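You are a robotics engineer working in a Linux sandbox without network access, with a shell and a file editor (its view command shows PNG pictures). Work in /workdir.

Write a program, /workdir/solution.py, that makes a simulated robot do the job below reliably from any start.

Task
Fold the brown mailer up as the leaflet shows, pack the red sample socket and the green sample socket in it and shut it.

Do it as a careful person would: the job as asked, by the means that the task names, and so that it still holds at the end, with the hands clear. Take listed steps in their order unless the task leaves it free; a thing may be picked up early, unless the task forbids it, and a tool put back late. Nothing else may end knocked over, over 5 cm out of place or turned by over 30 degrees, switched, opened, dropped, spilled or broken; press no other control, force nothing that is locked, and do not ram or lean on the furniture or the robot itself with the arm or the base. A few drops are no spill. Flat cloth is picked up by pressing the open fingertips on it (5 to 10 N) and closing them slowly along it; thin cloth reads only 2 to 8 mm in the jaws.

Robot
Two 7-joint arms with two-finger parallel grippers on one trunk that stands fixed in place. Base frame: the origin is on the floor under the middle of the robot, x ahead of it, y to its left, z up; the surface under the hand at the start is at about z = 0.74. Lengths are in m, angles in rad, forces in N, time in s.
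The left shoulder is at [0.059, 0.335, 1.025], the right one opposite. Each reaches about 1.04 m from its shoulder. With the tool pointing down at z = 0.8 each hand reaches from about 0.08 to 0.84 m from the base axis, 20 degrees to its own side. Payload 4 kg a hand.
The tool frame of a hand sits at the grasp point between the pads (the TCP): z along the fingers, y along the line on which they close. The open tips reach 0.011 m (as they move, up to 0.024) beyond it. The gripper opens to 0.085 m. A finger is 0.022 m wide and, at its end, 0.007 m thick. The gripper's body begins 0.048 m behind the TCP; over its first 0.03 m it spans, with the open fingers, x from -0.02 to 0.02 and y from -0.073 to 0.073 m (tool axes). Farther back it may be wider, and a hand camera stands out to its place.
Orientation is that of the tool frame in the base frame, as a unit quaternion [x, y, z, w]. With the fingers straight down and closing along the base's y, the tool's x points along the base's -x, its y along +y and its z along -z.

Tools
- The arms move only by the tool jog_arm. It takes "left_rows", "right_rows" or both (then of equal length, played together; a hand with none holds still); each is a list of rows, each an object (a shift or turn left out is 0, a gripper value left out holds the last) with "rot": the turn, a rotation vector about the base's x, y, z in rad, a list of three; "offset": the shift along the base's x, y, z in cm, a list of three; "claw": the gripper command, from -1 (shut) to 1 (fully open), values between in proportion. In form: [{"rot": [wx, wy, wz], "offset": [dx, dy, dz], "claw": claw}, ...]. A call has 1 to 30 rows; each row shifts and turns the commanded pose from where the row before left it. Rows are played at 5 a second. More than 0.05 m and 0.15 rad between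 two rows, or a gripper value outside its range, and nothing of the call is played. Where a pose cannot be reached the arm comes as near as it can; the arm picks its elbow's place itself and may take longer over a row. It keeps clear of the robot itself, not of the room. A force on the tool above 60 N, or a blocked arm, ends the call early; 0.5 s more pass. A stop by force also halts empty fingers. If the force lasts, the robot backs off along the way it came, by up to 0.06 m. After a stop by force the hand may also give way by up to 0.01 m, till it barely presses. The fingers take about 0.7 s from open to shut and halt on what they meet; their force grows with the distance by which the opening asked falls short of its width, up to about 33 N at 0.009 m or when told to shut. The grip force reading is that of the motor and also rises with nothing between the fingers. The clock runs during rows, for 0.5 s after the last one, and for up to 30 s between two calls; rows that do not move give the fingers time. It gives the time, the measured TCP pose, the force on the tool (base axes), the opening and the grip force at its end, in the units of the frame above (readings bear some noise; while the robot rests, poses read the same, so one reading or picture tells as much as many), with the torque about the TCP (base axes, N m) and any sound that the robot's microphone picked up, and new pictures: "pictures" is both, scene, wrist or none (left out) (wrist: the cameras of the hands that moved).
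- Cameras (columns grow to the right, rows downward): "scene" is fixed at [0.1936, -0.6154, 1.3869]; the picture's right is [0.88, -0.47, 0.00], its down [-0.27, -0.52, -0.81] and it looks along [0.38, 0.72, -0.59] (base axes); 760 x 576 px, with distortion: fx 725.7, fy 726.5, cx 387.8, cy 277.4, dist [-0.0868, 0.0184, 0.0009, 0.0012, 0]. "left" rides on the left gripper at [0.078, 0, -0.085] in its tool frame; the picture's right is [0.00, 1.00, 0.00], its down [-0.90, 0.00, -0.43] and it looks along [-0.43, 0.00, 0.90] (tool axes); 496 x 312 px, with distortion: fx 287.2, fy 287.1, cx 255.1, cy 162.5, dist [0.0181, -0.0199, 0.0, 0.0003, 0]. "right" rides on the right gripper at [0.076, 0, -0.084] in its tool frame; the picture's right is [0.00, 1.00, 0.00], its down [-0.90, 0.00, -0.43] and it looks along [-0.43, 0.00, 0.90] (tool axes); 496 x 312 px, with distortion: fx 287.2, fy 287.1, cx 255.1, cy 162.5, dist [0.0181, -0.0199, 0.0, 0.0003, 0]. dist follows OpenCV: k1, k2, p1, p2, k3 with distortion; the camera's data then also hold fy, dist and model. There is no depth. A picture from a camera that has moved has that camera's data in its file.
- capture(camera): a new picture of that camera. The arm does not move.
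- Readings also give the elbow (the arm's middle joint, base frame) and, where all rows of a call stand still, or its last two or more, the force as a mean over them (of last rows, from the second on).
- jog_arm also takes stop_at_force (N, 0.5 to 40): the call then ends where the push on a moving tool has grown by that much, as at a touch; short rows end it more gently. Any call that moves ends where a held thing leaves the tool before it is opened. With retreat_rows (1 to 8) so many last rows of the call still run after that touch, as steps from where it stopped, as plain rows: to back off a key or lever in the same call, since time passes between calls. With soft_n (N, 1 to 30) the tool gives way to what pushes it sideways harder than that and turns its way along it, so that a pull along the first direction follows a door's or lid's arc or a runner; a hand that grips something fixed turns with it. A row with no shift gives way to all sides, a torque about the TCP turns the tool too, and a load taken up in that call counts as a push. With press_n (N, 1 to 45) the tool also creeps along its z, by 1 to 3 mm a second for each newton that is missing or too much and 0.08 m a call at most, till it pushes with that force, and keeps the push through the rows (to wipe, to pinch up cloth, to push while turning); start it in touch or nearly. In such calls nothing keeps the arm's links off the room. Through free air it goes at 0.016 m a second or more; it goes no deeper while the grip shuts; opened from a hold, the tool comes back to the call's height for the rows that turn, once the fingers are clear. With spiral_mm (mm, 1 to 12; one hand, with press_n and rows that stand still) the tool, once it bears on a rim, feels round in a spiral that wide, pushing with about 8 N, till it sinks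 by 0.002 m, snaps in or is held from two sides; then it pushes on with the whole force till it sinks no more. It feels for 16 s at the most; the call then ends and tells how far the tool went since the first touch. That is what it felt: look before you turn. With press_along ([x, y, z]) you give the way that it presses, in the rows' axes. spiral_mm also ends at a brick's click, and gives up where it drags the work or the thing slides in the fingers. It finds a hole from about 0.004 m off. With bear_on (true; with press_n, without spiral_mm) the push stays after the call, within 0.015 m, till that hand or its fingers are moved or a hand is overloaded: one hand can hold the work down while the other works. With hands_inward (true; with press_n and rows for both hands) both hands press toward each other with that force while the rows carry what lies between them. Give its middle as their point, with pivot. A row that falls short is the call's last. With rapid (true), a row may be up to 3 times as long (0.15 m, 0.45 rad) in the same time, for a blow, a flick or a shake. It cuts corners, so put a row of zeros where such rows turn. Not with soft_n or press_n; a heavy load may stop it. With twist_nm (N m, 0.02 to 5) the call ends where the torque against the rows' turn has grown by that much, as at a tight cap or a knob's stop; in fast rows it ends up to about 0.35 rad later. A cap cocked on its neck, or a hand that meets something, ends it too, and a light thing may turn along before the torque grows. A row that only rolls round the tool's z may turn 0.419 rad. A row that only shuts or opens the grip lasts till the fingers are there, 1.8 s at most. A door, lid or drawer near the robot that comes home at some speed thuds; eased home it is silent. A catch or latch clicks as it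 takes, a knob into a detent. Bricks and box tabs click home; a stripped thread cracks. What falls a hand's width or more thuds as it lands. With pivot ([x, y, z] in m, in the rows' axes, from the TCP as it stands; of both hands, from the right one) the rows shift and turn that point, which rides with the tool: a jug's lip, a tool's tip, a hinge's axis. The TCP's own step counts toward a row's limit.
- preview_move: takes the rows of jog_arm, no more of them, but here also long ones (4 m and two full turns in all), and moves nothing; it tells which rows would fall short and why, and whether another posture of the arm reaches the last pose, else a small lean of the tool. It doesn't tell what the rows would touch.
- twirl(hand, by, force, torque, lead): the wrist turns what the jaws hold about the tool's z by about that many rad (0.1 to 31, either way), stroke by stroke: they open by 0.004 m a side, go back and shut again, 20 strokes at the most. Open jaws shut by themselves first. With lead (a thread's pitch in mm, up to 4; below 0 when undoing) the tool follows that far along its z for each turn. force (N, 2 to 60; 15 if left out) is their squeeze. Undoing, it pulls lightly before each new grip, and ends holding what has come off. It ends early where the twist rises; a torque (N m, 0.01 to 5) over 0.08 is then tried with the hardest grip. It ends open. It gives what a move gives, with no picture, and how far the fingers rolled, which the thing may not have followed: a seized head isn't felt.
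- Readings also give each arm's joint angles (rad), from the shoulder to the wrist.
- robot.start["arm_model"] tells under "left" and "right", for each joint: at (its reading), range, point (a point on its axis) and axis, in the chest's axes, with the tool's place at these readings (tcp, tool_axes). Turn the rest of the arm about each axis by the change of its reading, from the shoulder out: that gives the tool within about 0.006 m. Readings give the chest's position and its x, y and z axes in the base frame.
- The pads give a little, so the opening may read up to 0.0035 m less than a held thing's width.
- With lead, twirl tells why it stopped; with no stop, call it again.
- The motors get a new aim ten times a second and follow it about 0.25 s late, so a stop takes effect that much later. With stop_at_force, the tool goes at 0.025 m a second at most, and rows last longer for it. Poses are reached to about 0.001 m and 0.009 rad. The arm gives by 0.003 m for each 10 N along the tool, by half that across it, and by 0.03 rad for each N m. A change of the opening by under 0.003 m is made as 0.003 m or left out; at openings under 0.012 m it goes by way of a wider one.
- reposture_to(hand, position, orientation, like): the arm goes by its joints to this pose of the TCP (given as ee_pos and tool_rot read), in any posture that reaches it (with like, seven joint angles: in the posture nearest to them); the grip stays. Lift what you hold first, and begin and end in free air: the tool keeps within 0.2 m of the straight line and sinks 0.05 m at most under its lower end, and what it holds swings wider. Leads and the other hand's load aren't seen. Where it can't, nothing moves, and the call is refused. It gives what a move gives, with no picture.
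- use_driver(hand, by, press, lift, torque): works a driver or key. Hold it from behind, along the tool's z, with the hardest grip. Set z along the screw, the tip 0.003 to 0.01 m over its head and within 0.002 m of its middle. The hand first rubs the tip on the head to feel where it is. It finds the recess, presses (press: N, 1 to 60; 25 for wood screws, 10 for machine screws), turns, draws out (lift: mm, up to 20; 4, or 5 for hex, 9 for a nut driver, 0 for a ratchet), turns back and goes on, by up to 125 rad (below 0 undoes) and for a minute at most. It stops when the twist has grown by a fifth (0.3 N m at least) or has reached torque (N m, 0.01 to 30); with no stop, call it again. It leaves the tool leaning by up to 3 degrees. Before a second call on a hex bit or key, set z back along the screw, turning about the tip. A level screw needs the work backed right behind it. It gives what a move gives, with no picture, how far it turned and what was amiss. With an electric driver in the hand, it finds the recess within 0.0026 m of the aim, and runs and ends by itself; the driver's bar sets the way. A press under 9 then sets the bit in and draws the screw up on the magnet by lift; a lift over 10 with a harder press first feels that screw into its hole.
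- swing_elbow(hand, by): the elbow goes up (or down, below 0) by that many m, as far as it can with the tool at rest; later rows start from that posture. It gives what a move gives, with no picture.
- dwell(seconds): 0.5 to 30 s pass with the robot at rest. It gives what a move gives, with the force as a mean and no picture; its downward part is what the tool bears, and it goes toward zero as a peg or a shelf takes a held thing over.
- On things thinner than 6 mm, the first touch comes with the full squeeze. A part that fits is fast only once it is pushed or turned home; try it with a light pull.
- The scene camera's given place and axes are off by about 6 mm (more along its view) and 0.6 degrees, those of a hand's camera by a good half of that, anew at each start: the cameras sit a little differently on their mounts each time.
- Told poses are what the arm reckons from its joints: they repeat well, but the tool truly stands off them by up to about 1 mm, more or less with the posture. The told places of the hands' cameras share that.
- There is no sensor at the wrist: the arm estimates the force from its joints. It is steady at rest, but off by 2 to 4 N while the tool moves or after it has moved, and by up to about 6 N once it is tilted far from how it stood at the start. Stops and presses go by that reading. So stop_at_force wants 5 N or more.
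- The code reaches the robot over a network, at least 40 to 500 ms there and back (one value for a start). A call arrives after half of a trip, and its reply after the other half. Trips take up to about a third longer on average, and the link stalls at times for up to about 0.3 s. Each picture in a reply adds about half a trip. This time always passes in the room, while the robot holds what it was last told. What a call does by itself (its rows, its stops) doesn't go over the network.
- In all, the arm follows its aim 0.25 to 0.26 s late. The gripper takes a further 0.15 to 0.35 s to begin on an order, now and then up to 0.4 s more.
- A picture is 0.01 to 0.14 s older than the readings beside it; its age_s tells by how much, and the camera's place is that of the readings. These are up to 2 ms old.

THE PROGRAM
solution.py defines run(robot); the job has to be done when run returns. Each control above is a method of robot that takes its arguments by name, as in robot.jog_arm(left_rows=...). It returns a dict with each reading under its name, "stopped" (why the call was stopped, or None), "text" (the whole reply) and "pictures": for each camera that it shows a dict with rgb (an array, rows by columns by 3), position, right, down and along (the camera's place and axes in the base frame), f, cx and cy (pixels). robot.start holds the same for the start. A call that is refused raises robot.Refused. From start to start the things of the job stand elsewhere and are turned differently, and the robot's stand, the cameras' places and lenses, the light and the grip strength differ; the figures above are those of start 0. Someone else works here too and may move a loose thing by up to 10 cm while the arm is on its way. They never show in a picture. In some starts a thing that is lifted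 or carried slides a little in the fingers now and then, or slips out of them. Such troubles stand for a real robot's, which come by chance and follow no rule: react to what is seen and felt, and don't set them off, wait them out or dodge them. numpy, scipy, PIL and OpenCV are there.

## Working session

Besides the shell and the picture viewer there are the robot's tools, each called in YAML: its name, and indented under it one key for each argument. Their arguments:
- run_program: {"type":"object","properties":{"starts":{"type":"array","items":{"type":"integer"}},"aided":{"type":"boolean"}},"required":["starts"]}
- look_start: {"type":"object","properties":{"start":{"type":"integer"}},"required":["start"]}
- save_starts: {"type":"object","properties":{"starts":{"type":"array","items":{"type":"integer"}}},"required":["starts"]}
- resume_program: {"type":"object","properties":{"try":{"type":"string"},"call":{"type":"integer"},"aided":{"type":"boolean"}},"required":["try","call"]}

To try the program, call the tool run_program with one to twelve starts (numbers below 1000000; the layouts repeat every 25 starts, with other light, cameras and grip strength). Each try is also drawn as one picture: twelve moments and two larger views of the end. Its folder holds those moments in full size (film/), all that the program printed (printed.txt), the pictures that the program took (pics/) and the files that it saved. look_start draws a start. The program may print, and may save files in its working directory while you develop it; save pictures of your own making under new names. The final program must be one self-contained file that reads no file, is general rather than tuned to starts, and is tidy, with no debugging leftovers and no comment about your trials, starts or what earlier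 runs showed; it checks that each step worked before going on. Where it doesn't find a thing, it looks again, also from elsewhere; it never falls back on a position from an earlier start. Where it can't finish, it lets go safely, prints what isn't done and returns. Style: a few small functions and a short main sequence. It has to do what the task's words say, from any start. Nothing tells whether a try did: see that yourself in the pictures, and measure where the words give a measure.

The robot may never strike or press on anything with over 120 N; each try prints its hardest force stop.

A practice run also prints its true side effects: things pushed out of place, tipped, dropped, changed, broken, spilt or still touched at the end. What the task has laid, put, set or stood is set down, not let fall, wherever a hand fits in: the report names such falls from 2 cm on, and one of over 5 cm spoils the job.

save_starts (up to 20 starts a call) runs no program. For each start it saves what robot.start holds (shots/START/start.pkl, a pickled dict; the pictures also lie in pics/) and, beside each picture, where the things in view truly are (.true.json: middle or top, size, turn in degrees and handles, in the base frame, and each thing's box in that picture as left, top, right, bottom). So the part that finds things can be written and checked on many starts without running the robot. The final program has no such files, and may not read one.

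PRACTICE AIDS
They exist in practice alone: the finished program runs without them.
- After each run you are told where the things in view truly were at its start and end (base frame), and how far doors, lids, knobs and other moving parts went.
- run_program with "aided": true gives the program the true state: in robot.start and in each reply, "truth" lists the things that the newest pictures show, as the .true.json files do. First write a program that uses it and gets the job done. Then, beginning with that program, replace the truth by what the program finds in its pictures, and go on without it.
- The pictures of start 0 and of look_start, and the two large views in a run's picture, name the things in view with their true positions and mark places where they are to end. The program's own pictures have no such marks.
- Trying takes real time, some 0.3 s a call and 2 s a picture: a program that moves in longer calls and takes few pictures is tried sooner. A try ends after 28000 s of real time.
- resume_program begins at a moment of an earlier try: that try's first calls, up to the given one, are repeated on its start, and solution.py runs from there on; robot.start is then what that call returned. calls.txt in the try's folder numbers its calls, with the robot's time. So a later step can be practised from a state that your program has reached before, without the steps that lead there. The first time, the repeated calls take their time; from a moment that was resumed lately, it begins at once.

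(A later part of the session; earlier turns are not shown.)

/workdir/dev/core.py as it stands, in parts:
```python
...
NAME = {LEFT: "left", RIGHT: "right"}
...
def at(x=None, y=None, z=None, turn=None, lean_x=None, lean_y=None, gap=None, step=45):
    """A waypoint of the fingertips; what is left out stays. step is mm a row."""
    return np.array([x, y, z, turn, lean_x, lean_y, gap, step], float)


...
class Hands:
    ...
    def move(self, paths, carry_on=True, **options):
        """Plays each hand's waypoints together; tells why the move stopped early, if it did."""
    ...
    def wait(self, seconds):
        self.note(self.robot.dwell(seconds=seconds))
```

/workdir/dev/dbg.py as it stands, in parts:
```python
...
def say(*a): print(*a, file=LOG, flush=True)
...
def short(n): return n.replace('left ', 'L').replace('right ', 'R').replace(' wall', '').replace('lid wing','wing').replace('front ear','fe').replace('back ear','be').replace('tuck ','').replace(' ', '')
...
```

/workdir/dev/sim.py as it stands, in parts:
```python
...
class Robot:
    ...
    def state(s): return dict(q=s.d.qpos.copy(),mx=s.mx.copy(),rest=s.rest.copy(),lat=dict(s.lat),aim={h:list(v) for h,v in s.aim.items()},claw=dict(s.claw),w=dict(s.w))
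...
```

```bash
cd /workdir && cat dev/dbg.py dev/x.py dev/mk.sh dev/lg.sh dev/loc.py dev/sheet.py dev/cam.py
```

```text
# ---- development only ----
import pickle
np.set_printoptions(suppress=True, precision=1, linewidth=200)
LOG = open('log.txt', 'w'); KEEP = []; FILM = []; NCALL = [0]; VIEW = [(200, 30)]
def say(*a): print(*a, file=LOG, flush=True)
def truth(h, name):
    for t in h.state.get('truth', []):
        if t['name'] == name: return t
def true_frame(h):
    t = truth(h, 'brown mailer')
    if t: h.origin[:2] = np.array(t['centre'][:2]) * 1000; h.yaw = (t['yaw'] + 180) % 180 - 90
def short(n): return n.replace('left ', 'L').replace('right ', 'R').replace(' wall', '').replace('lid wing','wing').replace('front ear','fe').replace('back ear','be').replace('tuck ','').replace(' ', '')
def show(h, tag, sides=(), snap=False):
    t = f"#{NCALL[0]} {tag} t={h.state['clock']:.0f}"
    for s in sides:
        t += f" {NAME[s][0]}({','.join('%.0f' % v for v in h.tip(s)[:3])}) F({','.join('%.0f' % v for v in h.force(s))})"
        if 'sim' not in globals(): t += ' j%.0f,%.0f' % tuple(np.degrees(h.state[NAME[s] + '_joint angles'][5:]))
        if abs(h.opening(s) - h.gap[s]) > 2: t += f" o{h.opening(s):.1f}"
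    for x in sorted(h.state.get('truth', []), key=lambda x: x['name']):
        n = x['name']
        if n == 'brown mailer':
            d = spin(-h.yaw).apply(np.array(x['centre']) * 1000 - h.origin)
            t += f" M({d[0]:.0f},{d[1]:.0f},{d[2]:.0f}|{(x['yaw'] + 180 - h.yaw) % 180 - 90:.0f},{x['tilt']})"
        elif n.startswith('brown mailer') and 'now' in x and abs(x['now'] - LAST.get(n, 0)) > 1.9:
            t += f" {short(n[13:])}={x['now']:.0f}"; LAST[n] = x['now']
    extra = [l for l in h.state['text'].split('\n') if l and not l.startswith(('clock', 'stops so far', 'left_', 'right_', 'chest', 'left joints', 'right joints'))]
    t += ' ' + ' | '.join(extra)[:200]
    if 'sim' in globals():
        t += ' ' + h.robot.contacts()
        if snap: FILM.append(h.robot.draw(*VIEW[0])); cv2.putText(FILM[-1], tag, (4, 16), 0, .5, (0, 0, 255), 1)
    say(t)
LAST = {}
_move, _wait, _note = Hands.move, Hands.wait, Hands.note
def note(h, reply):
    NCALL[0] += 1; _note(h, reply)
    if reply.get('pictures'): KEEP.append((NCALL[0], dict(h.state), h.origin.copy(), h.yaw))
def move(h, paths, **k):
    import sys; f = sys._getframe(1)
    try: return _move(h, paths, **k)
    finally: show(h, f'{f.f_code.co_name[5:13]}', paths, True)
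def wait(h, s): _wait(h, s); show(h, 'wait')
Hands.move, Hands.wait, Hands.note = move, wait, note
def fine(h):
    side=1
    wall = Crease((HALF_X, 106, 1.5), X, Z)
    h.move({side: [at(120, 130, 150)], -side: [at(-70, 100, 150)]})
    h.move({side: above(wall.edge(0, 171, 0, -160))[:1], -side: press_on(-10, -10, -180, -10, 0, OPEN)})
    snap(h,'left')
    say([t['name'] for t in h.state['truth']])
    for sq,z in((6,-6),(10,-6)):
        h.move({side: above(wall.edge(0, 171, 0, -160))[1:]})
        h.move({side: [at(z=z, step=6)]})
        h.move({side: [at(*wall.edge(0, 160, sq, -160)[:2], z, step=6)]})
        snap(h,'left')
        for a in (0.5,1.5,2.5,4,6,9,12,16):
            h.move({side: [wall.edge(a, 160, sq, -160)]})
            say('   ',h.tip(1)[:3],[(short(t['name'][13:]),t['now']) for t in h.state['truth'] if t['name'][13:] in('back wall','lid','left lid wing','tuck flap')])
        snap(h,'left')
        h.move({side: [wall.edge(8, 160, -10, -160)]})
#!/bin/bash
# mk.sh 'statements' -> solution.py (development build, aided)
cd /workdir
{ cat dev/core.py dev/steps.py dev/dbg.py dev/x.py; cat <<F
def locate(h): true_frame(h)
def snap(h,*cams):
    for c in cams: h.note(h.robot.capture(camera=c))
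def run(robot):
    h=Hands(robot); locate(h)
    try: exec('''$1''',dict(globals(),h=h))
    except Failed as e: say('FAILED',e)
    finally: pickle.dump(KEEP,open('keep.pkl','wb'))
F
} > solution.py
cut -c1-${1:-200} $(ls -d /workdir/runs/* | tail -1)/log.txt
"""loc.py 'python statements' [from_state] [to_state] : runs steps in the replica"""
import sys,os; sys.path.insert(0,'/workdir/dev'); os.chdir('/workdir')
import sim
for f in('core','steps','dbg'): exec(open(f'dev/{f}.py').read())
LOG=sys.stdout
kw=eval(os.environ.get('KW','{}')); r=sim.Robot(**kw); h=Hands(r)
if len(sys.argv)>2 and sys.argv[2]!='-':
    st,hd=pickle.load(open(f'/tmp/st_{sys.argv[2]}.pkl','rb')); r.restore(st); h=Hands(r); h.heading=hd
    for s in NAME: h.aim[s]=(r.aim[NAME[s]][0]*1000,r.aim[NAME[s]][1]); h.gap[s]=r.claw[NAME[s]]*1000
    for t in r.truth():
        if 'now' in t: LAST[t['name']]=t['now']
else: h.heading={1:-180,-1:180}
def locate(h): true_frame(h)
locate(h)
try: exec(sys.argv[1])
finally:
    if len(sys.argv)>3: pickle.dump((r.state(),h.heading),open(f'/tmp/st_{sys.argv[3]}.pkl','wb'))
    if FILM: sim.sheet(eval('FILM'+os.environ.get('SEL','[-12:]')))
import sys,glob,pickle,cv2,numpy as np
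# sheet.py [run] cams cols scale [from:to]
run=sys.argv[1]; run=sorted(glob.glob('runs/*'))[int(run)] if run.startswith('-') else glob.glob(f'runs/{int(run):03d}_*')[0]
cams=sys.argv[2].split(','); cols=int(sys.argv[3]); sc=float(sys.argv[4])
fs=[f for f in sorted(glob.glob(run+'/pics/*.png')) if any(f.endswith('_'+c+'.png') for c in cams) and '/000_' not in f]
if len(sys.argv)>5: fs=eval('fs['+sys.argv[5]+']') if ':' in sys.argv[5] else [fs[int(i)] for i in sys.argv[5].split(',')]
ims=[]
for f in fs:
    im=cv2.imread(f); H=int(312*sc); W=int(496*sc)
    k=min(H/im.shape[0],W/im.shape[1]); im=cv2.resize(im,None,fx=k,fy=k,interpolation=cv2.INTER_AREA if k<1 else cv2.INTER_CUBIC)
    o=np.zeros((H,W,3),np.uint8); o[:im.shape[0],:im.shape[1]]=im[:H,:W]
    cv2.putText(o,f.split('/')[-1][:-4],(4,16),0,0.5,(0,0,255),2); ims.append(o)
while len(ims)%cols: ims.append(ims[0]*0)
cv2.imwrite('v/a.png',np.vstack([np.hstack(ims[i:i+cols]) for i in range(0,len(ims),cols)]))
print(run,len(fs))
import numpy as np, cv2
def project(pic,P):
    P=np.asarray(P,float); d=P-pic['position']
    z=d@pic['along']; x=(d@pic['right'])/z; y=(d@pic['down'])/z
    k1,k2,p1,p2,k3=pic['dist']; r2=x*x+y*y; g=1+k1*r2+k2*r2*r2+k3*r2**3
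    xd=x*g+2*p1*x*y+p2*(r2+2*x*x); yd=y*g+p1*(r2+2*y*y)+2*p2*x*y
    return np.stack([pic['f']*xd+pic['cx'],pic['fy']*yd+pic['cy']],-1)
def ortho(pic,c,a,xr,yr,res,z=0.743):
    xs=np.arange(xr[0],xr[1],res); ys=np.arange(yr[0],yr[1],res)
    X,Y=np.meshgrid(xs,ys,indexing='ij')
    P=np.stack([c[0]+np.cos(a)*X-np.sin(a)*Y,c[1]+np.sin(a)*X+np.cos(a)*Y,np.full_like(X,z)],-1)
    uv=project(pic,P).astype(np.float32)
    return cv2.remap(pic['rgb'],uv[...,0],uv[...,1],cv2.INTER_CUBIC)
```

```bash
cd /workdir && cat dev/sim.py && ls runs && tail -50 runs/027_start0/log.txt | cut -c1-220
```

```text
"""Local replica: floating compliant grippers + creased mailer. Emulates the robot API (no pictures)."""
import numpy as np, mujoco, cv2
from scipy.spatial.transform import Rotation as Rot
Z=0.740
class Refused(Exception): pass
def prism(name,pts,t=1.5):
    return f'<mesh name="{name}" vertex="'+' '.join(f'{x/1e3} {y/1e3} {z/1e3}' for x,y in pts for z in(-t,t))+'"/>'
def rect(x0,x1,y0,y1): return [(x0,y0),(x1,y0),(x1,y1),(x0,y1)]
P={}  # name: parent, hinge point, axis, outline, hinge length
P['front wall']=('base',(-54,0),(0,1,0),rect(-123,-54,-90,90),180)
P['back wall']=('base',(54,0),(0,-1,0),rect(54,123,-90,90),180)
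P['lid']=('back wall',(123,0),(0,-1,0),rect(123,228,-82,82),164)
P['tuck flap']=('lid',(228,0),(0,-1,0),[(228,-77.5),(270,-77.5),(284,-71.6),(290,-57.5),(290,57.5),(284,71.6),(270,77.5),(228,77.5)],155)
for n,s in(('left',1),('right',-1)):
    for e,k in(('front',-1),('back',1)):
        P[f'{n} {e} ear']=(e+' wall',(k*90,s*90),(s,0,0),[(k*x,s*y) for x,y in[(57.5,90),(120.5,90),(119,114),(105,139.5),(57.5,139.5)]],63)
    P[n+' lid wing']=('lid',(175,s*82),(s,0,0),[(x,s*y) for x,y in[(126,82),(127,91),(137,114),(152,132),(170,142),(200,142),(221,83)]],95)
    P[n+' outer wall']=('base',(0,s*93.3),(s,0,0),rect(-55,55,s*93.3,s*162.3),108)
    P[n+' wall top']=(n+' outer wall',(0,s*162.3),(s,0,0),rect(-51,51,s*162.3,s*169.1),102)
    P[n+' inner wall']=(n+' wall top',(0,s*169.1),(s,0,0),rect(-49,49,s*169.1,s*236.5),98)
def hand(h,col):
    g=lambda n,t,size,pos,extra='':f'<geom name="{h}.{n}" class="hand" type="{t}" size="{size}" pos="{pos}" {extra}/>'
    x=f'<body name="{h}" gravcomp="1"><freejoint name="{h}"/><inertial pos="0 0 0" mass="1.5" diaginertia=".01 .01 .01"/><site name="{h}"/>'
    x+='<body gravcomp="1">'+g('palm','box','.0195 .035 .03','0 0 -.078')+g('cyl','cylinder','.0375 .03','0 0 -.125')+g('wrist','cylinder','.046 .1','0 0 -.25',f'rgba="{col}"')
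    x+=g('box','box','.011 .015 .0185','-.044 0 -.1015')+g('cam','box','.018 .018 .0165','.08 0 -.1015')+g('camarm','box','.02 .012 .006','.05 0 -.112')+g('kcam','box','.0225 .046 .011','.0575 0 -.149',f'rgba="{col}"')+'</body>'
    for k,q in(('a','1 0 0 0'),('b','0 0 0 1')):
        J=lambda n:f'<joint name="{h}{k}{n}" axis="1 0 0" armature=".002" damping=".02"/>'
        x+=f'<body quat="{q}"><body pos="0 .0132 -.0775" gravcomp="1">{J(0)}'+g(k+'link','box','.0195 .005 .031','0 .0185 .022','euler="-40 0 0"')
        x+=f'<body pos="0 .037 .044" gravcomp="1">{J(1)}'+g(k+'pad','box','.011 .0033 .01875','0 -.0044 .02577','friction="0.9" priority="1" rgba=".1 .1 .1 1"')+g(k+'plate','box','.011 .0032 .018','0 .002 .0205')+g(k+'knuckle','box','.014 .0135 .0075','0 .008 -.003')+'</body></body>'
        x+=f'<body pos="0 .0306 -.0835" gravcomp="1">{J(2)}'+g(k+'driver','box','.0195 .02 .006','0 .016 -.002')+f'<body pos="0 .0315 -.0036" gravcomp="1">{J(3)}'+g(k+'coupler','box','.0195 .006 .026','0 .003 .022','euler="-7 0 0"')+'</body></body></body>'
    x+=f'</body><body name="{h}T" mocap="true"><site name="{h}T"/></body>'
    eq=''.join(f'<joint joint1="{h}{k}{n}" joint2="{h}a0" polycoef="0 {c} 0 0 0" solref=".003 1" solimp=".99 .999 .001"/>' for k,n,c in[('a',1,-1),('a',2,1),('a',3,0),('b',0,1),('b',1,-1),('b',2,1),('b',3,0)])
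    act=''.join(f'<position site="{h}" refsite="{h}T" gear="{" ".join("1" if j==i else "0" for j in range(6))}" kp="{kp}"/>' for i,kp in enumerate((1700,1700,3000,33,33,33)))
    act+=f'<position joint="{h}a0" kp="40" forcerange="-3.6 3.6"/>'
    return x,eq,act
def q_of(w): return np.arctan2(37,44)-np.arcsin(np.clip((w*500+7.7-13.2)/57.49,-1,1))
def w_of(q): return (13.2+57.49*np.sin(np.arctan2(37,44)-q)-7.7)/500
class Robot:
    Refused=Refused
    def __init__(s,c=(0.39,0.028),yaw=0,socks=((137,225,20),(221,-252,-55)),mu=0.5,msock=0.12,stiff=1.0,angles=None):
        s.stiff=stiff
        mesh=prism('base',rect(-54,54,-93.3,93.3))
        def body(n,o):
            nonlocal mesh
            x=''
            for k,(par,p,ax,out,L) in P.items():
                if par!=n: continue
                mesh+=prism(k,[(a-p[0],b-p[1]) for a,b in out])
                x+=f'<body name="{k}" pos="{(p[0]-o[0])/1e3} {(p[1]-o[1])/1e3} 0"><joint name="{k}" axis="{ax[0]} {ax[1]} 0" range="-100 178" stiffness="1" damping=".004" armature="2e-5"/><geom name="{k}" class="card" mesh="{k}"/>{body(k,p)}</body>'
            return x
        b=body('base',(0,0)); hs=[hand('left','.9 .9 1 1'),hand('right','1 .9 .9 1')]
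        Rm=Rot.from_euler('z',yaw,degrees=True); sk=''
        for n,(x,y,a),col in zip(('red','green'),socks,('1 0 0 1','0 .6 0 1')):
            p=Rm.apply([x/1e3,y/1e3,0])+[c[0],c[1],Z+.0282+(0.003 if abs(x)<50 and abs(y)<80 else 0)]
            sk+=f'<body name="{n}" pos="{p[0]} {p[1]} {p[2]}" euler="0 0 {a+yaw}"><freejoint/><geom name="{n}" type="box" size=".025 .025 .028" rgba="{col}" mass="{msock}"/><geom name="{n}g" type="box" size=".007 .008 .008" pos=".032 0 -.01" mass=".001"/></body>'
        p=Rm.apply([0,0,0])+[c[0],c[1],Z+.0015]
        xml=f'''<mujoco><option timestep="0.001" integrator="implicitfast" cone="elliptic" impratio="10"/>
<default><geom friction="{mu}" solref=".004 1" solimp=".99 .998 .001"/><default class="card"><geom type="mesh" density="170" rgba=".75 .58 .38 1"/></default>
<default class="hand"><geom contype="2" conaffinity="1" mass=".02" rgba=".3 .3 .3 1"/></default></default><asset>{mesh}</asset>
<worldbody><geom name="table" type="plane" size="2 2 .1" pos="0 0 {Z}" rgba=".8 .8 .72 1"/>
<body name="base" pos="{p[0]} {p[1]} {p[2]}" euler="0 0 {yaw}"><freejoint/><geom name="base" class="card" mesh="base"/>{b}</body>{sk}{hs[0][0]}{hs[1][0]}</worldbody>
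<contact>{"".join(f'<exclude body1="{n} outer wall" body2="{n} inner wall"/>' for n in("left","right"))}
{"".join(f'<exclude body1="{n} {a}" body2="{b}"/>' for n in("left","right") for a,b in(("outer wall","front wall"),("outer wall","back wall"),("inner wall","base"),("lid wing","back wall")))}</contact>
<equality>{hs[0][1]}{hs[1][1]}</equality><actuator>{hs[0][2]}{hs[1][2]}</actuator></mujoco>'''
        s.m=m=mujoco.MjModel.from_xml_string(xml); s.d=d=mujoco.MjData(m)
        s.hq=np.array([m.joint(k).qposadr[0] for k in P]); s.hj=np.array([m.joint(k).id for k in P]); s.L=np.array([v[4] for k,v in P.items()])/180*stiff
        s.mx=np.full(len(P),13.0); s.rest=np.zeros(len(P)); s.lat={}
        s.cmd={}; s.claw={}; s.bear={}; s.ix={'left':0,'right':1}
        for h,y in(('left',.24),('right',-.2)):
            s.cmd[h]=[np.array([.45,y,1.05]),Rot.from_quat([0,1,0,0])]; s.claw[h]=.085
            a=m.joint(h).qposadr[0]; d.qpos[a:a+7]=[.45,y,1.05,0,0,1,0]; v=m.joint(h).dofadr[0]; m.dof_damping[v:v+3]=90; m.dof_damping[v+3:v+6]=1
        s.aim={h:list(s.cmd[h]) for h in s.cmd}; s.w={h:.085 for h in s.cmd}
        for k,(a,mx) in (angles or {}).items():
            i=list(P).index(k); d.qpos[s.hq[i]]=np.radians(a); s.mx[i]=mx; s.rest[i]=.59*mx
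        s.names=[m.geom(i).name for i in range(m.ngeom)]
        s.hg={h:[i for i,n in enumerate(s.names) if n.startswith(h+'.')] for h in s.cmd}
        s.other=[i for i,n in enumerate(s.names) if '.' not in n]
        s.near={}; s.hit={}; s.sound=''; s.film=[]; s.n=0
        for _ in range(20): s.tick()
        s.start=s.reply(None)
    def creases(s,dt):
        a=np.degrees(s.d.qpos[s.hq]); s.mx=np.maximum(s.mx,a)
        r0=.565*(s.mx-13); M=np.interp(s.mx,[13,25,90,140],[.33,.33,.24,.23])*s.L; rng=s.mx-r0
        s.rest=np.maximum(s.rest,a-rng)
        s.rest+=np.where(a>18,np.maximum(.59*a-s.rest,0)*dt/2.,0)*np.clip((a-13)/40,0,1)
        s.rest=np.minimum(s.rest,a+rng*1.0)
        s.m.jnt_stiffness[s.hj]=M/np.radians(rng); s.m.qpos_spring[s.hq]=np.radians(s.rest)
        K=list(P)
        for n in('left','right'):
            i=[K.index(n+k) for k in(' outer wall',' wall top',' inner wall')]
            if n not in s.lat:
                b=s.d.body('base'); w=s.d.body(n+' inner wall'); sg=1 if n=='left' else -1
                t=b.xmat.reshape(3,3).T@(w.xpos+w.xmat.reshape(3,3)@[0,sg*.0674,0]-b.xpos)
                if .0852<sg*t[1]<.092 and t[2]<.0035 and a[i].sum()>200: s.lat[n]=1; s.sound+=' A click.'
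            if n in s.lat:
                s.m.jnt_stiffness[s.hj[i]]=8; s.m.qpos_spring[s.hq[i]]=np.pi/2
    def tick(s):
        for h,i in s.ix.items():
            s.d.mocap_pos[i]=s.aim[h][0]; s.d.mocap_quat[i]=s.aim[h][1].as_quat()[[3,0,1,2]]
            s.w[h]+=np.clip(s.claw[h]-s.w[h],-.0012,.0012); s.d.ctrl[7*i+6]=q_of(s.w[h])+(.03 if s.w[h]<1e-4 else 0) if s.w[h]>1e-4 else q_of(0)
        s.creases(.01); mujoco.mj_step(s.m,s.d,10); s.n+=1
        if s.n%10==0: s.clear()
    def clear(s):
        m,d=s.m,s.d; f=np.zeros(6)
        for i,c in enumerate(d.contact):
            a,b=s.names[c.geom1],s.names[c.geom2]
            if '.' in b: a,b=b,a
            if '.' in a:
                mujoco.mj_contactForce(m,d,i,f); k=(a,b); s.hit[k]=max(s.hit.get(k,0),f[0])
        X=d.geom_xpos; rb=m.geom_rbound
        for A,B,lim in((s.hg['left']+s.hg['right'],s.other,.008),(s.hg['left'],s.hg['right'],.03)):
            D=np.linalg.norm(X[A][:,None]-X[B][None],axis=2)-rb[A][:,None]-rb[B][None]
            if B is s.other: D[:,0]=X[A][:,2]-Z-rb[A]
            for i,j in zip(*np.nonzero(D<lim)):
                a,b=s.names[A[i]],s.names[B[j]]
                if B is s.other and a.endswith(('pad','plate')): continue
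                x=mujoco.mj_geomDistance(m,d,A[i],B[j],lim,None)
                if x<lim:
                    if x==0: continue
                    k=(a,b) if B is s.other else('left','right')
                    if B is not s.other and x<s.near.get(k,1): s.pair=a[5:]+'/'+b[6:]
                    s.near[k]=min(s.near.get(k,1),x)
    def pose(s,h):
        b=s.d.body(h); return b.xpos.copy(),Rot.from_quat(b.xquat[[1,2,3,0]])
    def force(s,h):
        v=s.m.joint(h).dofadr[0]; return s.d.qfrc_constraint[v:v+3].copy()
    def angle(s,k): return float(np.degrees(s.d.joint(k).qpos[0]))
    def truth(s):
        out=[]
        for k,n,off in(('base','brown mailer',-90),('red','red sample socket',-90),('green','green sample socket',-90)):
            p,R=s.pose(k); M=R.as_matrix()
            out.append(dict(name=n,centre=list(p),yaw=np.degrees(np.arctan2(M[1,0],M[0,0]))+off,tilt=round(np.degrees(np.arccos(np.clip(M[2,2],-1,1))))))
        return out+[dict(name='brown mailer '+k,now=s.angle(k)) for k in P]
    def reply(s,stopped):
        r=dict(stopped=stopped,text=(stopped or '')+s.sound,clock=round(s.d.time,1),truth=s.truth(),pictures={}); s.sound=''
        for h in s.cmd:
            p,R=s.pose(h); r[h+'_ee_pos']=list(p); r[h+'_tool_rot']=list(R.as_quat()); r[h+'_ft_force']=list(s.force(h)); r[h+'_opening']=w_of(s.d.joint(h+'a0').qpos[0])
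            r[h+'_joint angles']=[0,0,0,0,0,0,2.7]
            r[h+'_gripper_force']=abs(s.d.actuator_force[7*s.ix[h]+6])*9
        return r
    def dwell(s,seconds):
        for _ in range(int(seconds*100)): s.tick()
        return s.reply(None)
    def capture(s,camera): return dict(truth=s.truth(),pictures={})
    def jog_arm(s,left_rows=None,right_rows=None,pictures=None,stop_at_force=None,press_n=None,bear_on=False,press_along=None,**kw):
        rows={h:r for h,r in(('left',left_rows),('right',right_rows)) if r}; n=len(next(iter(rows.values()))); assert n<=30 and not kw
        f0={h:s.force(h) for h in rows}; stop=None
        for i in range(n):
            T=20; seg={}
            for h,r in rows.items():
                o=np.array(r[i].get('offset',[0,0,0]))/100; w=np.array(r[i].get('rot',[0,0,0.]))
                if np.linalg.norm(o)>.05 or np.linalg.norm(w)>.15: raise Refused(f'row {o} {w}')
                if 'claw' in r[i]:
                    c=(r[i]['claw']+1)/2*.085
                    if not o.any() and not w.any(): T=max(T,int(abs(c-s.claw[h])/.0012)+25)
                    s.claw[h]=c
                if stop_at_force: T=max(T,int(np.linalg.norm(o)/.00025))
                seg[h]=(o,w)
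            for t in range(T):
                for h,(o,w) in seg.items():
                    s.aim[h]=[s.aim[h][0]+o/T,Rot.from_rotvec(w/T)*s.aim[h][1] if w.any() else s.aim[h][1]]
                    if press_n:
                        u=np.array(press_along,float) if press_along else s.aim[h][1].apply([0,0,1]); s.aim[h][0]=s.aim[h][0]+u*np.clip((press_n+s.force(h)@u)*2e-5,-3e-4,3e-4)
                s.tick()
                for h,(o,w) in seg.items():
                    F=s.force(h)
                    if np.linalg.norm(F)>60: stop='force 60 N'
                    if stop_at_force and o.any() and -(F-f0[h])@o/np.linalg.norm(o)>stop_at_force: stop='touch'
                if stop: break
            if stop:
                for h in rows: s.aim[h]=list(s.pose(h))
                break
        for _ in range(55): s.tick()
        return s.reply(stop)
    def contacts(s):
        sh=lambda n:n.replace('left','L').replace('right','R').replace(' wall','').replace(' ','')
        t=' '.join(f'{sh(a)}>{sh(b)}:{f:.0f}N' for (a,b),f in s.hit.items() if f>.3 and not a.endswith('pad'))
        near={}
        for (a,b),x in s.near.items():
            if s.hit.get((a,b),0)<=.3:
                k=(a.replace('.a','.').replace('.b','.') if not a.endswith('box') else a,b); near[k]=min(near.get(k,1),x)
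        t+=' '+' '.join(f'{sh(a)}~{sh(b)}:{x*1e3:.0f}' for (a,b),x in near.items())
        if ('left','right') in s.near: t+=' '+s.pair
        s.hit={}; s.near={}
        return t.strip()
    def draw(s,az=200,el=30,dist=.75,look=(0.03,0,.07),W=400,H=320,f=700):
        c=s.pose('base')[0]+look; a,e=np.radians([az,el]); u=-np.array([np.cos(a)*np.cos(e),np.sin(a)*np.cos(e),np.sin(e)])
        r=np.cross(u,[0,0,1]); r/=np.linalg.norm(r); dn=np.cross(u,r)
        X,Y=np.meshgrid((np.arange(W)-W/2)/f,(np.arange(H)-H/2)/f); V=u+X[...,None]*r+Y[...,None]*dn; V/=np.linalg.norm(V,axis=2,keepdims=True)
        g=np.zeros(W*H,np.int32); D=np.zeros(W*H); N=np.zeros(W*H*3)
        mujoco.mj_multiRay(s.m,s.d,c-u*dist,V.ravel(),None,True,-1,g,D,N,W*H,10)
        sh=.55+.45*np.abs(N.reshape(-1,3)@np.array([.45,.25,.85])); im=(s.m.geom_rgba[g,:3]*sh[:,None]*255).reshape(H,W,3); g=g.reshape(H,W)
        im[1:][g[1:]!=g[:-1]]*=.5; im[:,1:][g[:,1:]!=g[:,:-1]]*=.5
        return np.clip(im[...,::-1],0,255).astype(np.uint8).copy()
    def state(s): return dict(q=s.d.qpos.copy(),mx=s.mx.copy(),rest=s.rest.copy(),lat=dict(s.lat),aim={h:list(v) for h,v in s.aim.items()},claw=dict(s.claw),w=dict(s.w))
    def restore(s,t):
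        s.d.qpos[:]=t['q']; s.mx=t['mx'].copy(); s.rest=t['rest'].copy(); s.lat=dict(t['lat']); s.aim={h:list(v) for h,v in t['aim'].items()}; s.claw=dict(t['claw']); s.w=dict(t['w'])
        for _ in range(5): s.tick()
        s.start=s.reply(None)
def sheet(ims,cols=4,f='v/a.png'):
    ims=list(ims)
    while len(ims)%cols: ims.append(ims[0]*0)
    cv2.imwrite(f,np.vstack([np.hstack(ims[i:i+cols]) for i in range(0,len(ims),cols)]))
003_start0
004_start0
005_start0
006_start0
007_start0
008_start0
009_start0
010_start0
011_start0
012_start0
013_start0
014_start0
015_start0
016_start0
017_start0
018_start0
019_start0
020_start0
021_start0
022_start0
023_start0
024_start0
025_start0
026_start0
027_start0
#32 _side_wa t=224 l(-4,137,119) F(0,1,1) j35,126 M(1,-0,1|1,0) Louter=41 
#33 _side_wa t=226 l(-4,106,139) F(0,1,1) j33,122 M(1,-0,1|1,0) Linner=15 Louter=60 Lwalltop=7 
#34 _side_wa t=228 l(-4,71,150) F(0,1,-0) j30,118 M(1,-0,1|1,0) Louter=77 
#35 wait t=230 M(1,-0,1|1,0) 
#36 _side_wa t=233 l(-4,199,164) F(1,1,1) j50,133 M(1,-0,1|1,0) Linner=9 Lwalltop=1 
#38 side_wal t=236 l(-11,119,90) F(1,1,2) j30,122 M(1,-0,1|1,0) Lbe=88 Lfe=88 Linner=12 Louter=86 Lwalltop=5 
#39 side_wal t=239 l(-11,72,58) F(-0,-0,3) j21,105 M(1,-0,1|1,0) Lbe=101 Lfe=100 Linner=28 Louter=92 Lwalltop=62 
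#40 wait t=241 M(1,1,1|1,0) 
#41 side_wal t=242 l(-11,75,68) F(0,0,2) j18,112 M(1,1,1|1,0) Lbe=90 Lfe=89 Linner=19 Louter=89 Lwalltop=53 
#42 e_walls t=245 r(1,91,99) F(1,-0,1) j43,-128 M(1,-0,1|1,0) 
#43 e_walls t=246 r(4,91,69) F(1,1,12) j38,-128 o87.6 M(1,-0,1|1,0) front=83 
#44 e_walls t=248 r(3,90,66) F(1,-1,11) j38,-129 M(1,-0,1|1,0) front=92 Rbe=88 Rfe=88 
#47 _side_wa t=249 l(-10,71,58) F(-1,-1,2) j21,104 M(1,-0,1|1,0) Linner=24 Lwalltop=67 
#48 _side_wa t=251 l(-11,77,50) F(1,-0,3) j22,105 M(1,-0,1|1,0) Linner=28 Lwalltop=84 
#49 _side_wa t=252 l(-11,80,41) F(1,-1,2) j28,100 M(1,-0,1|1,0) Linner=41 Lwalltop=94 
#50 _side_wa t=253 l(-11,83,28) F(-1,0,3) j34,96 M(1,-0,1|1,0) Linner=58 Lwalltop=98 
#51 _side_wa t=254 l(-10,84,24) F(-2,-2,14) j39,94 o23.9 M(1,1,1|1,0) Linner=64 
#52 _side_wa t=255 l(-10,84,23) F(-4,-4,18) j43,93 o23.9 M(1,1,1|1,0) 
#53 _side_wa t=256 l(-10,84,23) F(-2,-9,18) j44,93 o23.9 M(1,1,1|1,0) 
#54 wait t=257 M(1,1,1|1,0) Linner=67 Lwalltop=96 
#55 _side_wa t=258 l(-29,88,21) F(6,0,14) j56,105 o18.1 M(-9,2,1|5,0) Linner=96 Lwalltop=75 Rbe=79 Router=36 
#56 _side_wa t=259 l(-30,88,14) F(3,0,13) j55,105 o16.8 M(-9,2,1|5,0) Linner=101 Lwalltop=72 
#58  t=262 l(-31,89,6) F(3,-1,5) j55,105 M(-8,2,1|5,0) front=89 Linner=108 Lwalltop=69 
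#58 _side_wa t=262 l(-31,89,6) F(3,-1,5) j55,105 M(-8,2,1|5,0) 
#59 _side_wa t=262 l(-31,89,5) F(2,1,12) j55,105 M(-8,2,1|5,0) 
#60 _side_wa t=264 l(-31,91,5) F(2,1,10) j55,105 o11.1 M(-9,2,1|5,0) Linner=110 
#61 wait t=265 M(-9,2,1|4,0) 
#62 _side_wa t=270 l(-6,208,150) F(0,-1,-2) j61,121 M(-9,2,1|4,0) back=82 Lwalltop=74 
#65 le> t=279 r(-5,210,158) F(0,-1,-1) j58,124 M(-4,0,1|7,0) Linner=105 Rfe=85 
#67 wall t=282 l(-6,89,23) F(1,-0,-0) j45,86 o9.7 M(-0,-1,2|0,0) 
#68 side_wal t=286 r(-10,119,89) F(1,2,0) j27,149 M(-1,-1,2|0,0) Rbe=88 Rfe=88 Rinner=22 Router=82 Rwalltop=8 
#69 side_wal t=288 r(-9,72,57) F(1,-0,2) j21,137 M(-1,-2,1|0,0) Rinner=39 Router=90 Rwalltop=56 
#70 wait t=291 M(-1,-2,2|0,0) 
#71 side_wal t=292 r(-10,76,67) F(-1,-0,2) j19,144 M(-1,-1,2|0,0) Rinner=29 Router=88 Rwalltop=47 
#72 _side_wa t=293 r(-10,72,57) F(1,-1,2) j21,136 M(-1,-2,2|0,0) Rbe=90 Rinner=35 Router=90 Rwalltop=58 
#73 _side_wa t=295 r(-10,78,49) F(1,-1,2) j21,136 M(-1,-2,2|0,0) front=87 Rinner=38 Router=86 Rwalltop=76 
#74 _side_wa t=296 r(-9,81,40) F(-1,1,2) j24,130 M(-0,-1,2|0,0) Rinner=54 Rwalltop=85 
#75 _side_wa t=298 r(-10,83,28) F(0,-1,1) j29,123 M(-0,-2,2|0,0) Rinner=71 Router=89 
#76 _side_wa t=299 r(-9,85,19) F(-2,-1,5) j33,119 M(-0,-1,2|0,0) Rinner=83 
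#77 _side_wa t=300 r(-9,88,17) F(-1,0,9) j36,118 o16.0 M(-0,-1,1|0,0) Rinner=100 Rwalltop=73 
#78 _side_wa t=301 r(-9,91,17) F(0,-2,7) j38,117 o9.2 M(-0,-1,2|0,0) Rinner=109 Rwalltop=71 
#79 wait t=303 M(-0,-1,2|0,0) 
#80 _side_wa t=305 r(-33,89,15) F(2,-1,-0) j52,127 M(-1,-1,2|0,0) 
#81 _side_wa t=306 r(-33,89,7) F(2,-2,0) j51,127 M(-1,-2,2|0,0) 
#82 _side_wa t=306 r(-32,89,5) F(1,-0,8) j50,126 M(-1,-1,1|0,0) 
#83 _side_wa t=307 r(-32,89,5) F(1,1,15) j50,126 M(-1,-1,1|0,0) 
#84 _side_wa t=308 r(-31,91,5) F(-0,-1,15) j51,126 o9.7 M(-1,-1,2|0,0) 
#85 wait t=310 M(-1,-1,2|0,0) 
#86 _side_wa t=314 r(-5,210,148) F(0,-1,1) j55,141 M(-1,-2,2|0,0) Rinner=102 Rwalltop=78 
#87 le> t=316 l(-6,209,151) F(1,-2,-0) j57,114 M(-1,-1,1|0,0) 
```

View /workdir/start0/pics/000_scene.png

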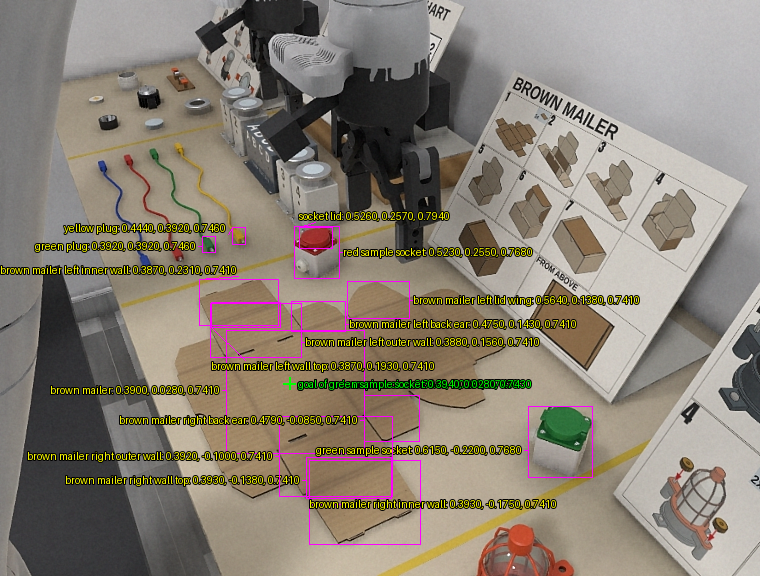

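```bash
cd /workdir && python -c "
import json
d=json.load(open('start0/pics/000_scene.true.json')) if __import__('os').path.exists('start0/pics/000_scene.true.json') else json.load(open('shots/0/pics/000_scene.true.json'))
for t in (d if isinstance(d,list) else d.values()): print(t)
" | cut -c1-420; tail -8 runs/027_start0/calls.txt | cut -c1-200; cat runs/027_start0/printed.txt | tail -20
```

```text
0.0
[{'name': 'brown mailer', 'centre': [0.39, 0.028, 0.741], 'size': [0.186, 0.108, 0.003], 'yaw': -89.0, 'tilt': 0, 'foot_top_z': [0.74, 0.743], 'box': [226, 330, 364, 453]}, {'name': 'red sample socket', 'centre': [0.523, 0.255, 0.768], 'size': [0.05, 0.064, 0.056], 'yaw': -69.0, 'tilt': 0, 'foot_top_z': [0.74, 0.796], 'box': [294, 226, 339, 278]}, {'name': 'brown mailer inside', 'top': [0.394, 0.028, 0.743], 'size': 
134 307.1 s jog_arm
135 308.4 s jog_arm
136 309.9 s dwell
137 313.5 s jog_arm
138 316.5 s jog_arm
139 316.5 s capture
140 316.6 s capture
141 316.7 s capture
```

```bash
cd /workdir && cat > dev/x.py <<'E'
def seat(h, side, depth=7, x=0):
    h.move({side: [at(x, 88, 110, -180, 0, 0, 0), at(z=80)]})
    for z in (74, 71, 68, 72 - depth):
        h.move({side: [at(z=z, step=5)]})
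        say('   ', [(short(t['name'][13:]), t['now']) for t in h.state['truth'] if NAME[side] in t['name'] and 'wall' in t['name']])
    h.wait(2)
    h.move({side: [at(z=80, step=10), at(z=110)]})
    say('   ', [(short(t['name'][13:]), t['now']) for t in h.state['truth'] if NAME[side] in t['name'] and 'wall' in t['name']])
E
dev/mk.sh 'snap(h,"scene"); locate(h); h.heading={1:-180,-1:180}; say(h.tip(1),h.tip(-1)); seat(h,1,9); h.move({1:[at(-5,210,150)]}); snap(h,"scene"); locate(h); seat(h,-1,9); h.move({-1:[at(-5,210,150)]}); snap(h,"scene","left","right")'
```

```text
(no output)
```

resume_program:
  try: "027_start0"
  call: 138
  aided: true

```text
start 0: the program ran to its end; ended at 338 s after 21 calls; force stops 0; side effects: none; picture: runs/028_start0/film.png
truly, at the start (base frame, m): brown mailer middle [0.39, 0.028, 0.741], turned -89.0 degrees; red sample socket middle [0.523, 0.255, 0.768], turned -69.0 degrees; brown mailer inside top [0.394, 0.028, 0.743], turned -89.0 degrees; green sample socket middle [0.615, -0.22, 0.768], turned -145.0 degrees; socket lid middle [0.526, 0.257, 0.794], turned to -0.0 degrees (shut 0.0, open 115.0); brown mailer left back ear middle [0.475, 0.143, 0.741], turned to 0.0 degrees (shut 90.0, open 0.0); brown mailer left inner wall middle [0.387, 0.231, 0.741], turned to 0.0 degrees (shut 90.0, open 0.0); brown mailer left wall top middle [0.387, 0.193, 0.741], turned to 0.0 degrees (shut 90.0, open 0.0); brown mailer left lid wing middle [0.564, 0.138, 0.741], turned to 0.0 degrees (shut 90.0, open 0.0); brown mailer left outer wall middle [0.388, 0.156, 0.741], turned to -0.0 degrees (shut 90.0, open 0.0); yellow plug middle [0.444, 0.392, 0.746], turned 90.0 degrees; brown mailer right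 wall top middle [0.393, -0.138, 0.741], turned to 0.0 degrees (shut 90.0, open 0.0); brown mailer right inner wall middle [0.393, -0.175, 0.741], turned to 0.0 degrees (shut 90.0, open 0.0); brown mailer right outer wall middle [0.392, -0.1, 0.741], turned to -0.0 degrees (shut 90.0, open 0.0); brown mailer right back ear middle [0.479, -0.085, 0.741], turned to 0.0 degrees (shut 90.0, open 0.0); green plug middle [0.392, 0.392, 0.746], turned 90.0 degrees
truly, at the end (base frame, m): brown mailer middle [0.39, 0.026, 0.741], turned -82.0 degrees; brown mailer inside top [0.393, 0.026, 0.743], turned -82.0 degrees; green sample socket middle [0.615, -0.22, 0.768], turned -145.0 degrees; brown mailer right lid wing middle [0.459, -0.073, 0.863], turned to -1.2 degrees (shut 90.0, open 0.0); brown mailer left lid wing middle [0.429, 0.14, 0.863], turned to 0.3 degrees (shut 90.0, open 0.0); brown mailer right wall top middle [0.402, -0.064, 0.811], turned to 81.8 degrees (shut 90.0, open 0.0); brown mailer left wall top middle [0.377, 0.115, 0.811], turned to 86.2 degrees (shut 90.0, open 0.0); brown mailer right outer wall middle [0.402, -0.067, 0.776], turned to 89.6 degrees (shut 90.0, open 0.0); brown mailer left outer wall middle [0.377, 0.118, 0.776], turned to 89.6 degrees (shut 90.0, open 0.0); brown mailer right inner wall middle [0.401, -0.06, 0.778], turned to 97.6 degrees (shut 90.0, open 0.0); brown mailer left inner wall middle [0.378, 0.111, 0.777], turned to 93.2 degrees (shut 90.0, open 0.0); brown mailer right front ear middle [0.372, -0.068, 0.775], turned to 89.5 degrees (shut 90.0, open 0.0); brown mailer left front ear middle [0.347, 0.111, 0.775], turned to 89.5 degrees (shut 90.0, open 0.0); socket lid middle [0.526, 0.257, 0.794], turned to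 -0.0 degrees (shut 0.0, open 115.0); caged glass middle [0.463, -0.345, 0.794], turned 0.0 degrees; brown mailer tuck flap middle [0.442, 0.033, 0.946], turned to 0.6 degrees (shut 90.0, open 0.0)
truly, parts that move: socket lid turns from 0 (shut) to 115 (open) degrees: -0 at the start, -0 to -0 on the way, -0 at the end; brown mailer left back ear turns from 90 (shut) to 0 (open) degrees: 0 at the start, 0 to 100.8 on the way, 89.5 at the end; brown mailer left inner wall turns from 90 (shut) to 0 (open) degrees: 0 at the start, 0 to 110.1 on the way, 93.2 at the end; brown mailer left wall top turns from 90 (shut) to 0 (open) degrees: 0 at the start, 0 to 97.7 on the way, 86.2 at the end; brown mailer left lid wing turns from 90 (shut) to 0 (open) degrees: 0 at the start, 0 to 1.3 on the way, 0.3 at the end; brown mailer left outer wall turns from 90 (shut) to 0 (open) degrees: -0 at the start, -0 to 92.1 on the way, 89.6 at the end; brown mailer right wall top turns from 90 (shut) to 0 (open) degrees: 0 at the start, -0.6 to 85.1 on the way, 81.8 at the end; brown mailer right inner wall turns from 90 (shut) to 0 (open) degrees: 0 at the start, 0 to 109.5 on the way, 97.6 at the end
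```

```bash
cd /workdir && dev/lg.sh 260; python dev/sheet.py -1 scene,left,right 2 1.4 -3:; python -c "
import json
d=json.load(open('shots/0/pics/000_scene.true.json'))
print(type(d), d.keys() if isinstance(d,dict) else '')
for v in (d.values() if isinstance(d,dict) else [d]):
  if isinstance(v,list):
    for t in v: print(t)
" | cut -c1-330 | head -9
```

```text
[  -5.1  209.3  150.7 -180.3    0.1    0.1   30. ] [  -3.9  209.1  147.9 -180.     0.1    0.2   30.4]
#2  t=319 l(1,89,79) F(-1,-1,-0) j52,93 M(0,0,1|0,0) back=82 front=87 Lbe=90 Lfe=90 Linner=104 Louter=90 Lwalltop=75 Rwalltop=78 
#3  t=320 l(0,90,74) F(-0,-1,0) j52,92 M(0,0,1|0,0) 
    [('Lwalltop', 75.3), ('Linner', 103.9), ('Louter', 89.7)]
#4  t=320 l(1,89,72) F(-1,-0,5) j51,92 M(0,0,1|0,0) Linner=100 Lwalltop=79 
    [('Lwalltop', 79.3), ('Linner', 100.0), ('Louter', 89.7)]
#5  t=321 l(1,89,72) F(-2,1,9) j51,92 M(0,0,1|0,0) heard: click, click
    [('Lwalltop', 80.6), ('Linner', 98.7), ('Louter', 89.9)]
#6  t=322 l(1,89,72) F(-2,2,22) j51,92 M(0,0,1|0,0) Linner=97 Lwalltop=83 
    [('Lwalltop', 82.7), ('Linner', 96.7), ('Louter', 90.2)]
#7 wait t=324 M(0,0,1|0,0) Linner=94 Lwalltop=86 
#8  t=326 l(0,90,110) F(-1,-0,0) j56,96 M(0,0,1|0,0) back=87 
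    [('Lwalltop', 86.3), ('Linner', 93.1), ('Louter', 89.6)]
#9 le> t=328 l(-4,211,150) F(-1,-0,0) j57,114 M(0,0,1|0,0) Rbe=90 Rfe=90 Rinner=102 Router=90 
#11  t=329 r(0,87,80) F(1,-0,0) j49,121 M(0,0,1|0,0) 
#12  t=330 r(0,88,74) F(1,-1,1) j48,120 M(0,0,1|0,0) 
    [('Rwalltop', 77.8), ('Rinner', 101.5), ('Router', 89.7)]
#13  t=331 r(1,88,72) F(1,-0,4) j48,120 M(0,0,1|0,0) 
    [('Rwalltop', 79.1), ('Rinner', 100.2), ('Router', 89.7)]
#14  t=332 r(1,88,72) F(1,-1,9) j48,120 M(0,0,1|0,0) front=89 lid=2 Rinner=98 Rwalltop=81 heard: click, click
    [('Rwalltop', 80.8), ('Rinner', 98.5), ('Router', 89.7)]
#15  t=332 r(1,87,72) F(-2,1,19) j47,120 M(0,0,1|0,0) 
    [('Rwalltop', 82.3), ('Rinner', 98.1), ('Router', 90.3)]
#16 wait t=335 M(0,0,1|0,0) 
#17  t=336 r(0,88,110) F(2,-1,-0) j53,123 M(1,-0,2|0,0) 
    [('Rwalltop', 81.8), ('Rinner', 97.5), ('Router', 89.6)]
#18 le> t=338 r(-5,210,150) F(1,-1,-0) j55,141 M(1,-0,1|0,0) 
runs/028_start0 3
<class 'dict'> dict_keys(['time_s', 'things'])
{'name': 'brown mailer', 'centre': [0.39, 0.028, 0.741], 'size': [0.186, 0.108, 0.003], 'yaw': -89.0, 'tilt': 0, 'foot_top_z': [0.74, 0.743], 'box': [226, 330, 364, 453]}
{'name': 'red sample socket', 'centre': [0.523, 0.255, 0.768], 'size': [0.05, 0.064, 0.056], 'yaw': -69.0, 'tilt': 0, 'foot_top_z': [0.74, 0.796], 'box': [294, 226, 339, 278]}
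{'name': 'brown mailer inside', 'top': [0.394, 0.028, 0.743], 'size': [0.142, 0.081], 'yaw': -89.0}
{'name': 'green sample socket', 'centre': [0.615, -0.22, 0.768], 'size': [0.05, 0.064, 0.056], 'yaw': -145.0, 'tilt': 0, 'foot_top_z': [0.74, 0.796], 'box': [528, 406, 592, 477]}
{'name': 'socket lid', 'centre': [0.526, 0.257, 0.794], 'handles': [[0.505, 0.249, 0.794]], 'moves': 'turns', 'axis': [-0.35, 0.94, 0.0], 'pivot': [0.549, 0.266, 0.793], 'now': -0.0, 'shut_open': [0.0, 115.0], 'box': [299, 227, 332, 248]}
{'name': 'brown mailer left back ear', 'centre': [0.475, 0.143, 0.741], 'handles': [[0.471, 0.161, 0.741]], 'moves': 'turns', 'axis': [1.0, 0.02, 0.0], 'pivot': [0.478, 0.119, 0.741], 'now': 0.0, 'shut_open': [90.0, 0.0], 'box': [291, 301, 345, 331]}
{'name': 'brown mailer left inner wall', 'centre': [0.387, 0.231, 0.741], 'handles': [[0.386, 0.257, 0.741]], 'moves': 'turns', 'axis': [1.0, 0.02, 0.0], 'pivot': [0.387, 0.197, 0.741], 'now': 0.0, 'shut_open': [90.0, 0.0], 'box': [199, 279, 278, 325]}
{'name': 'brown mailer left wall top', 'centre': [0.387, 0.193, 0.741], 'moves': 'turns', 'axis': [1.0, 0.02, 0.0], 'pivot': [0.388, 0.19, 0.741], 'now': 0.0, 'shut_open': [90.0, 0.0], 'box': [211, 302, 280, 327]}
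```

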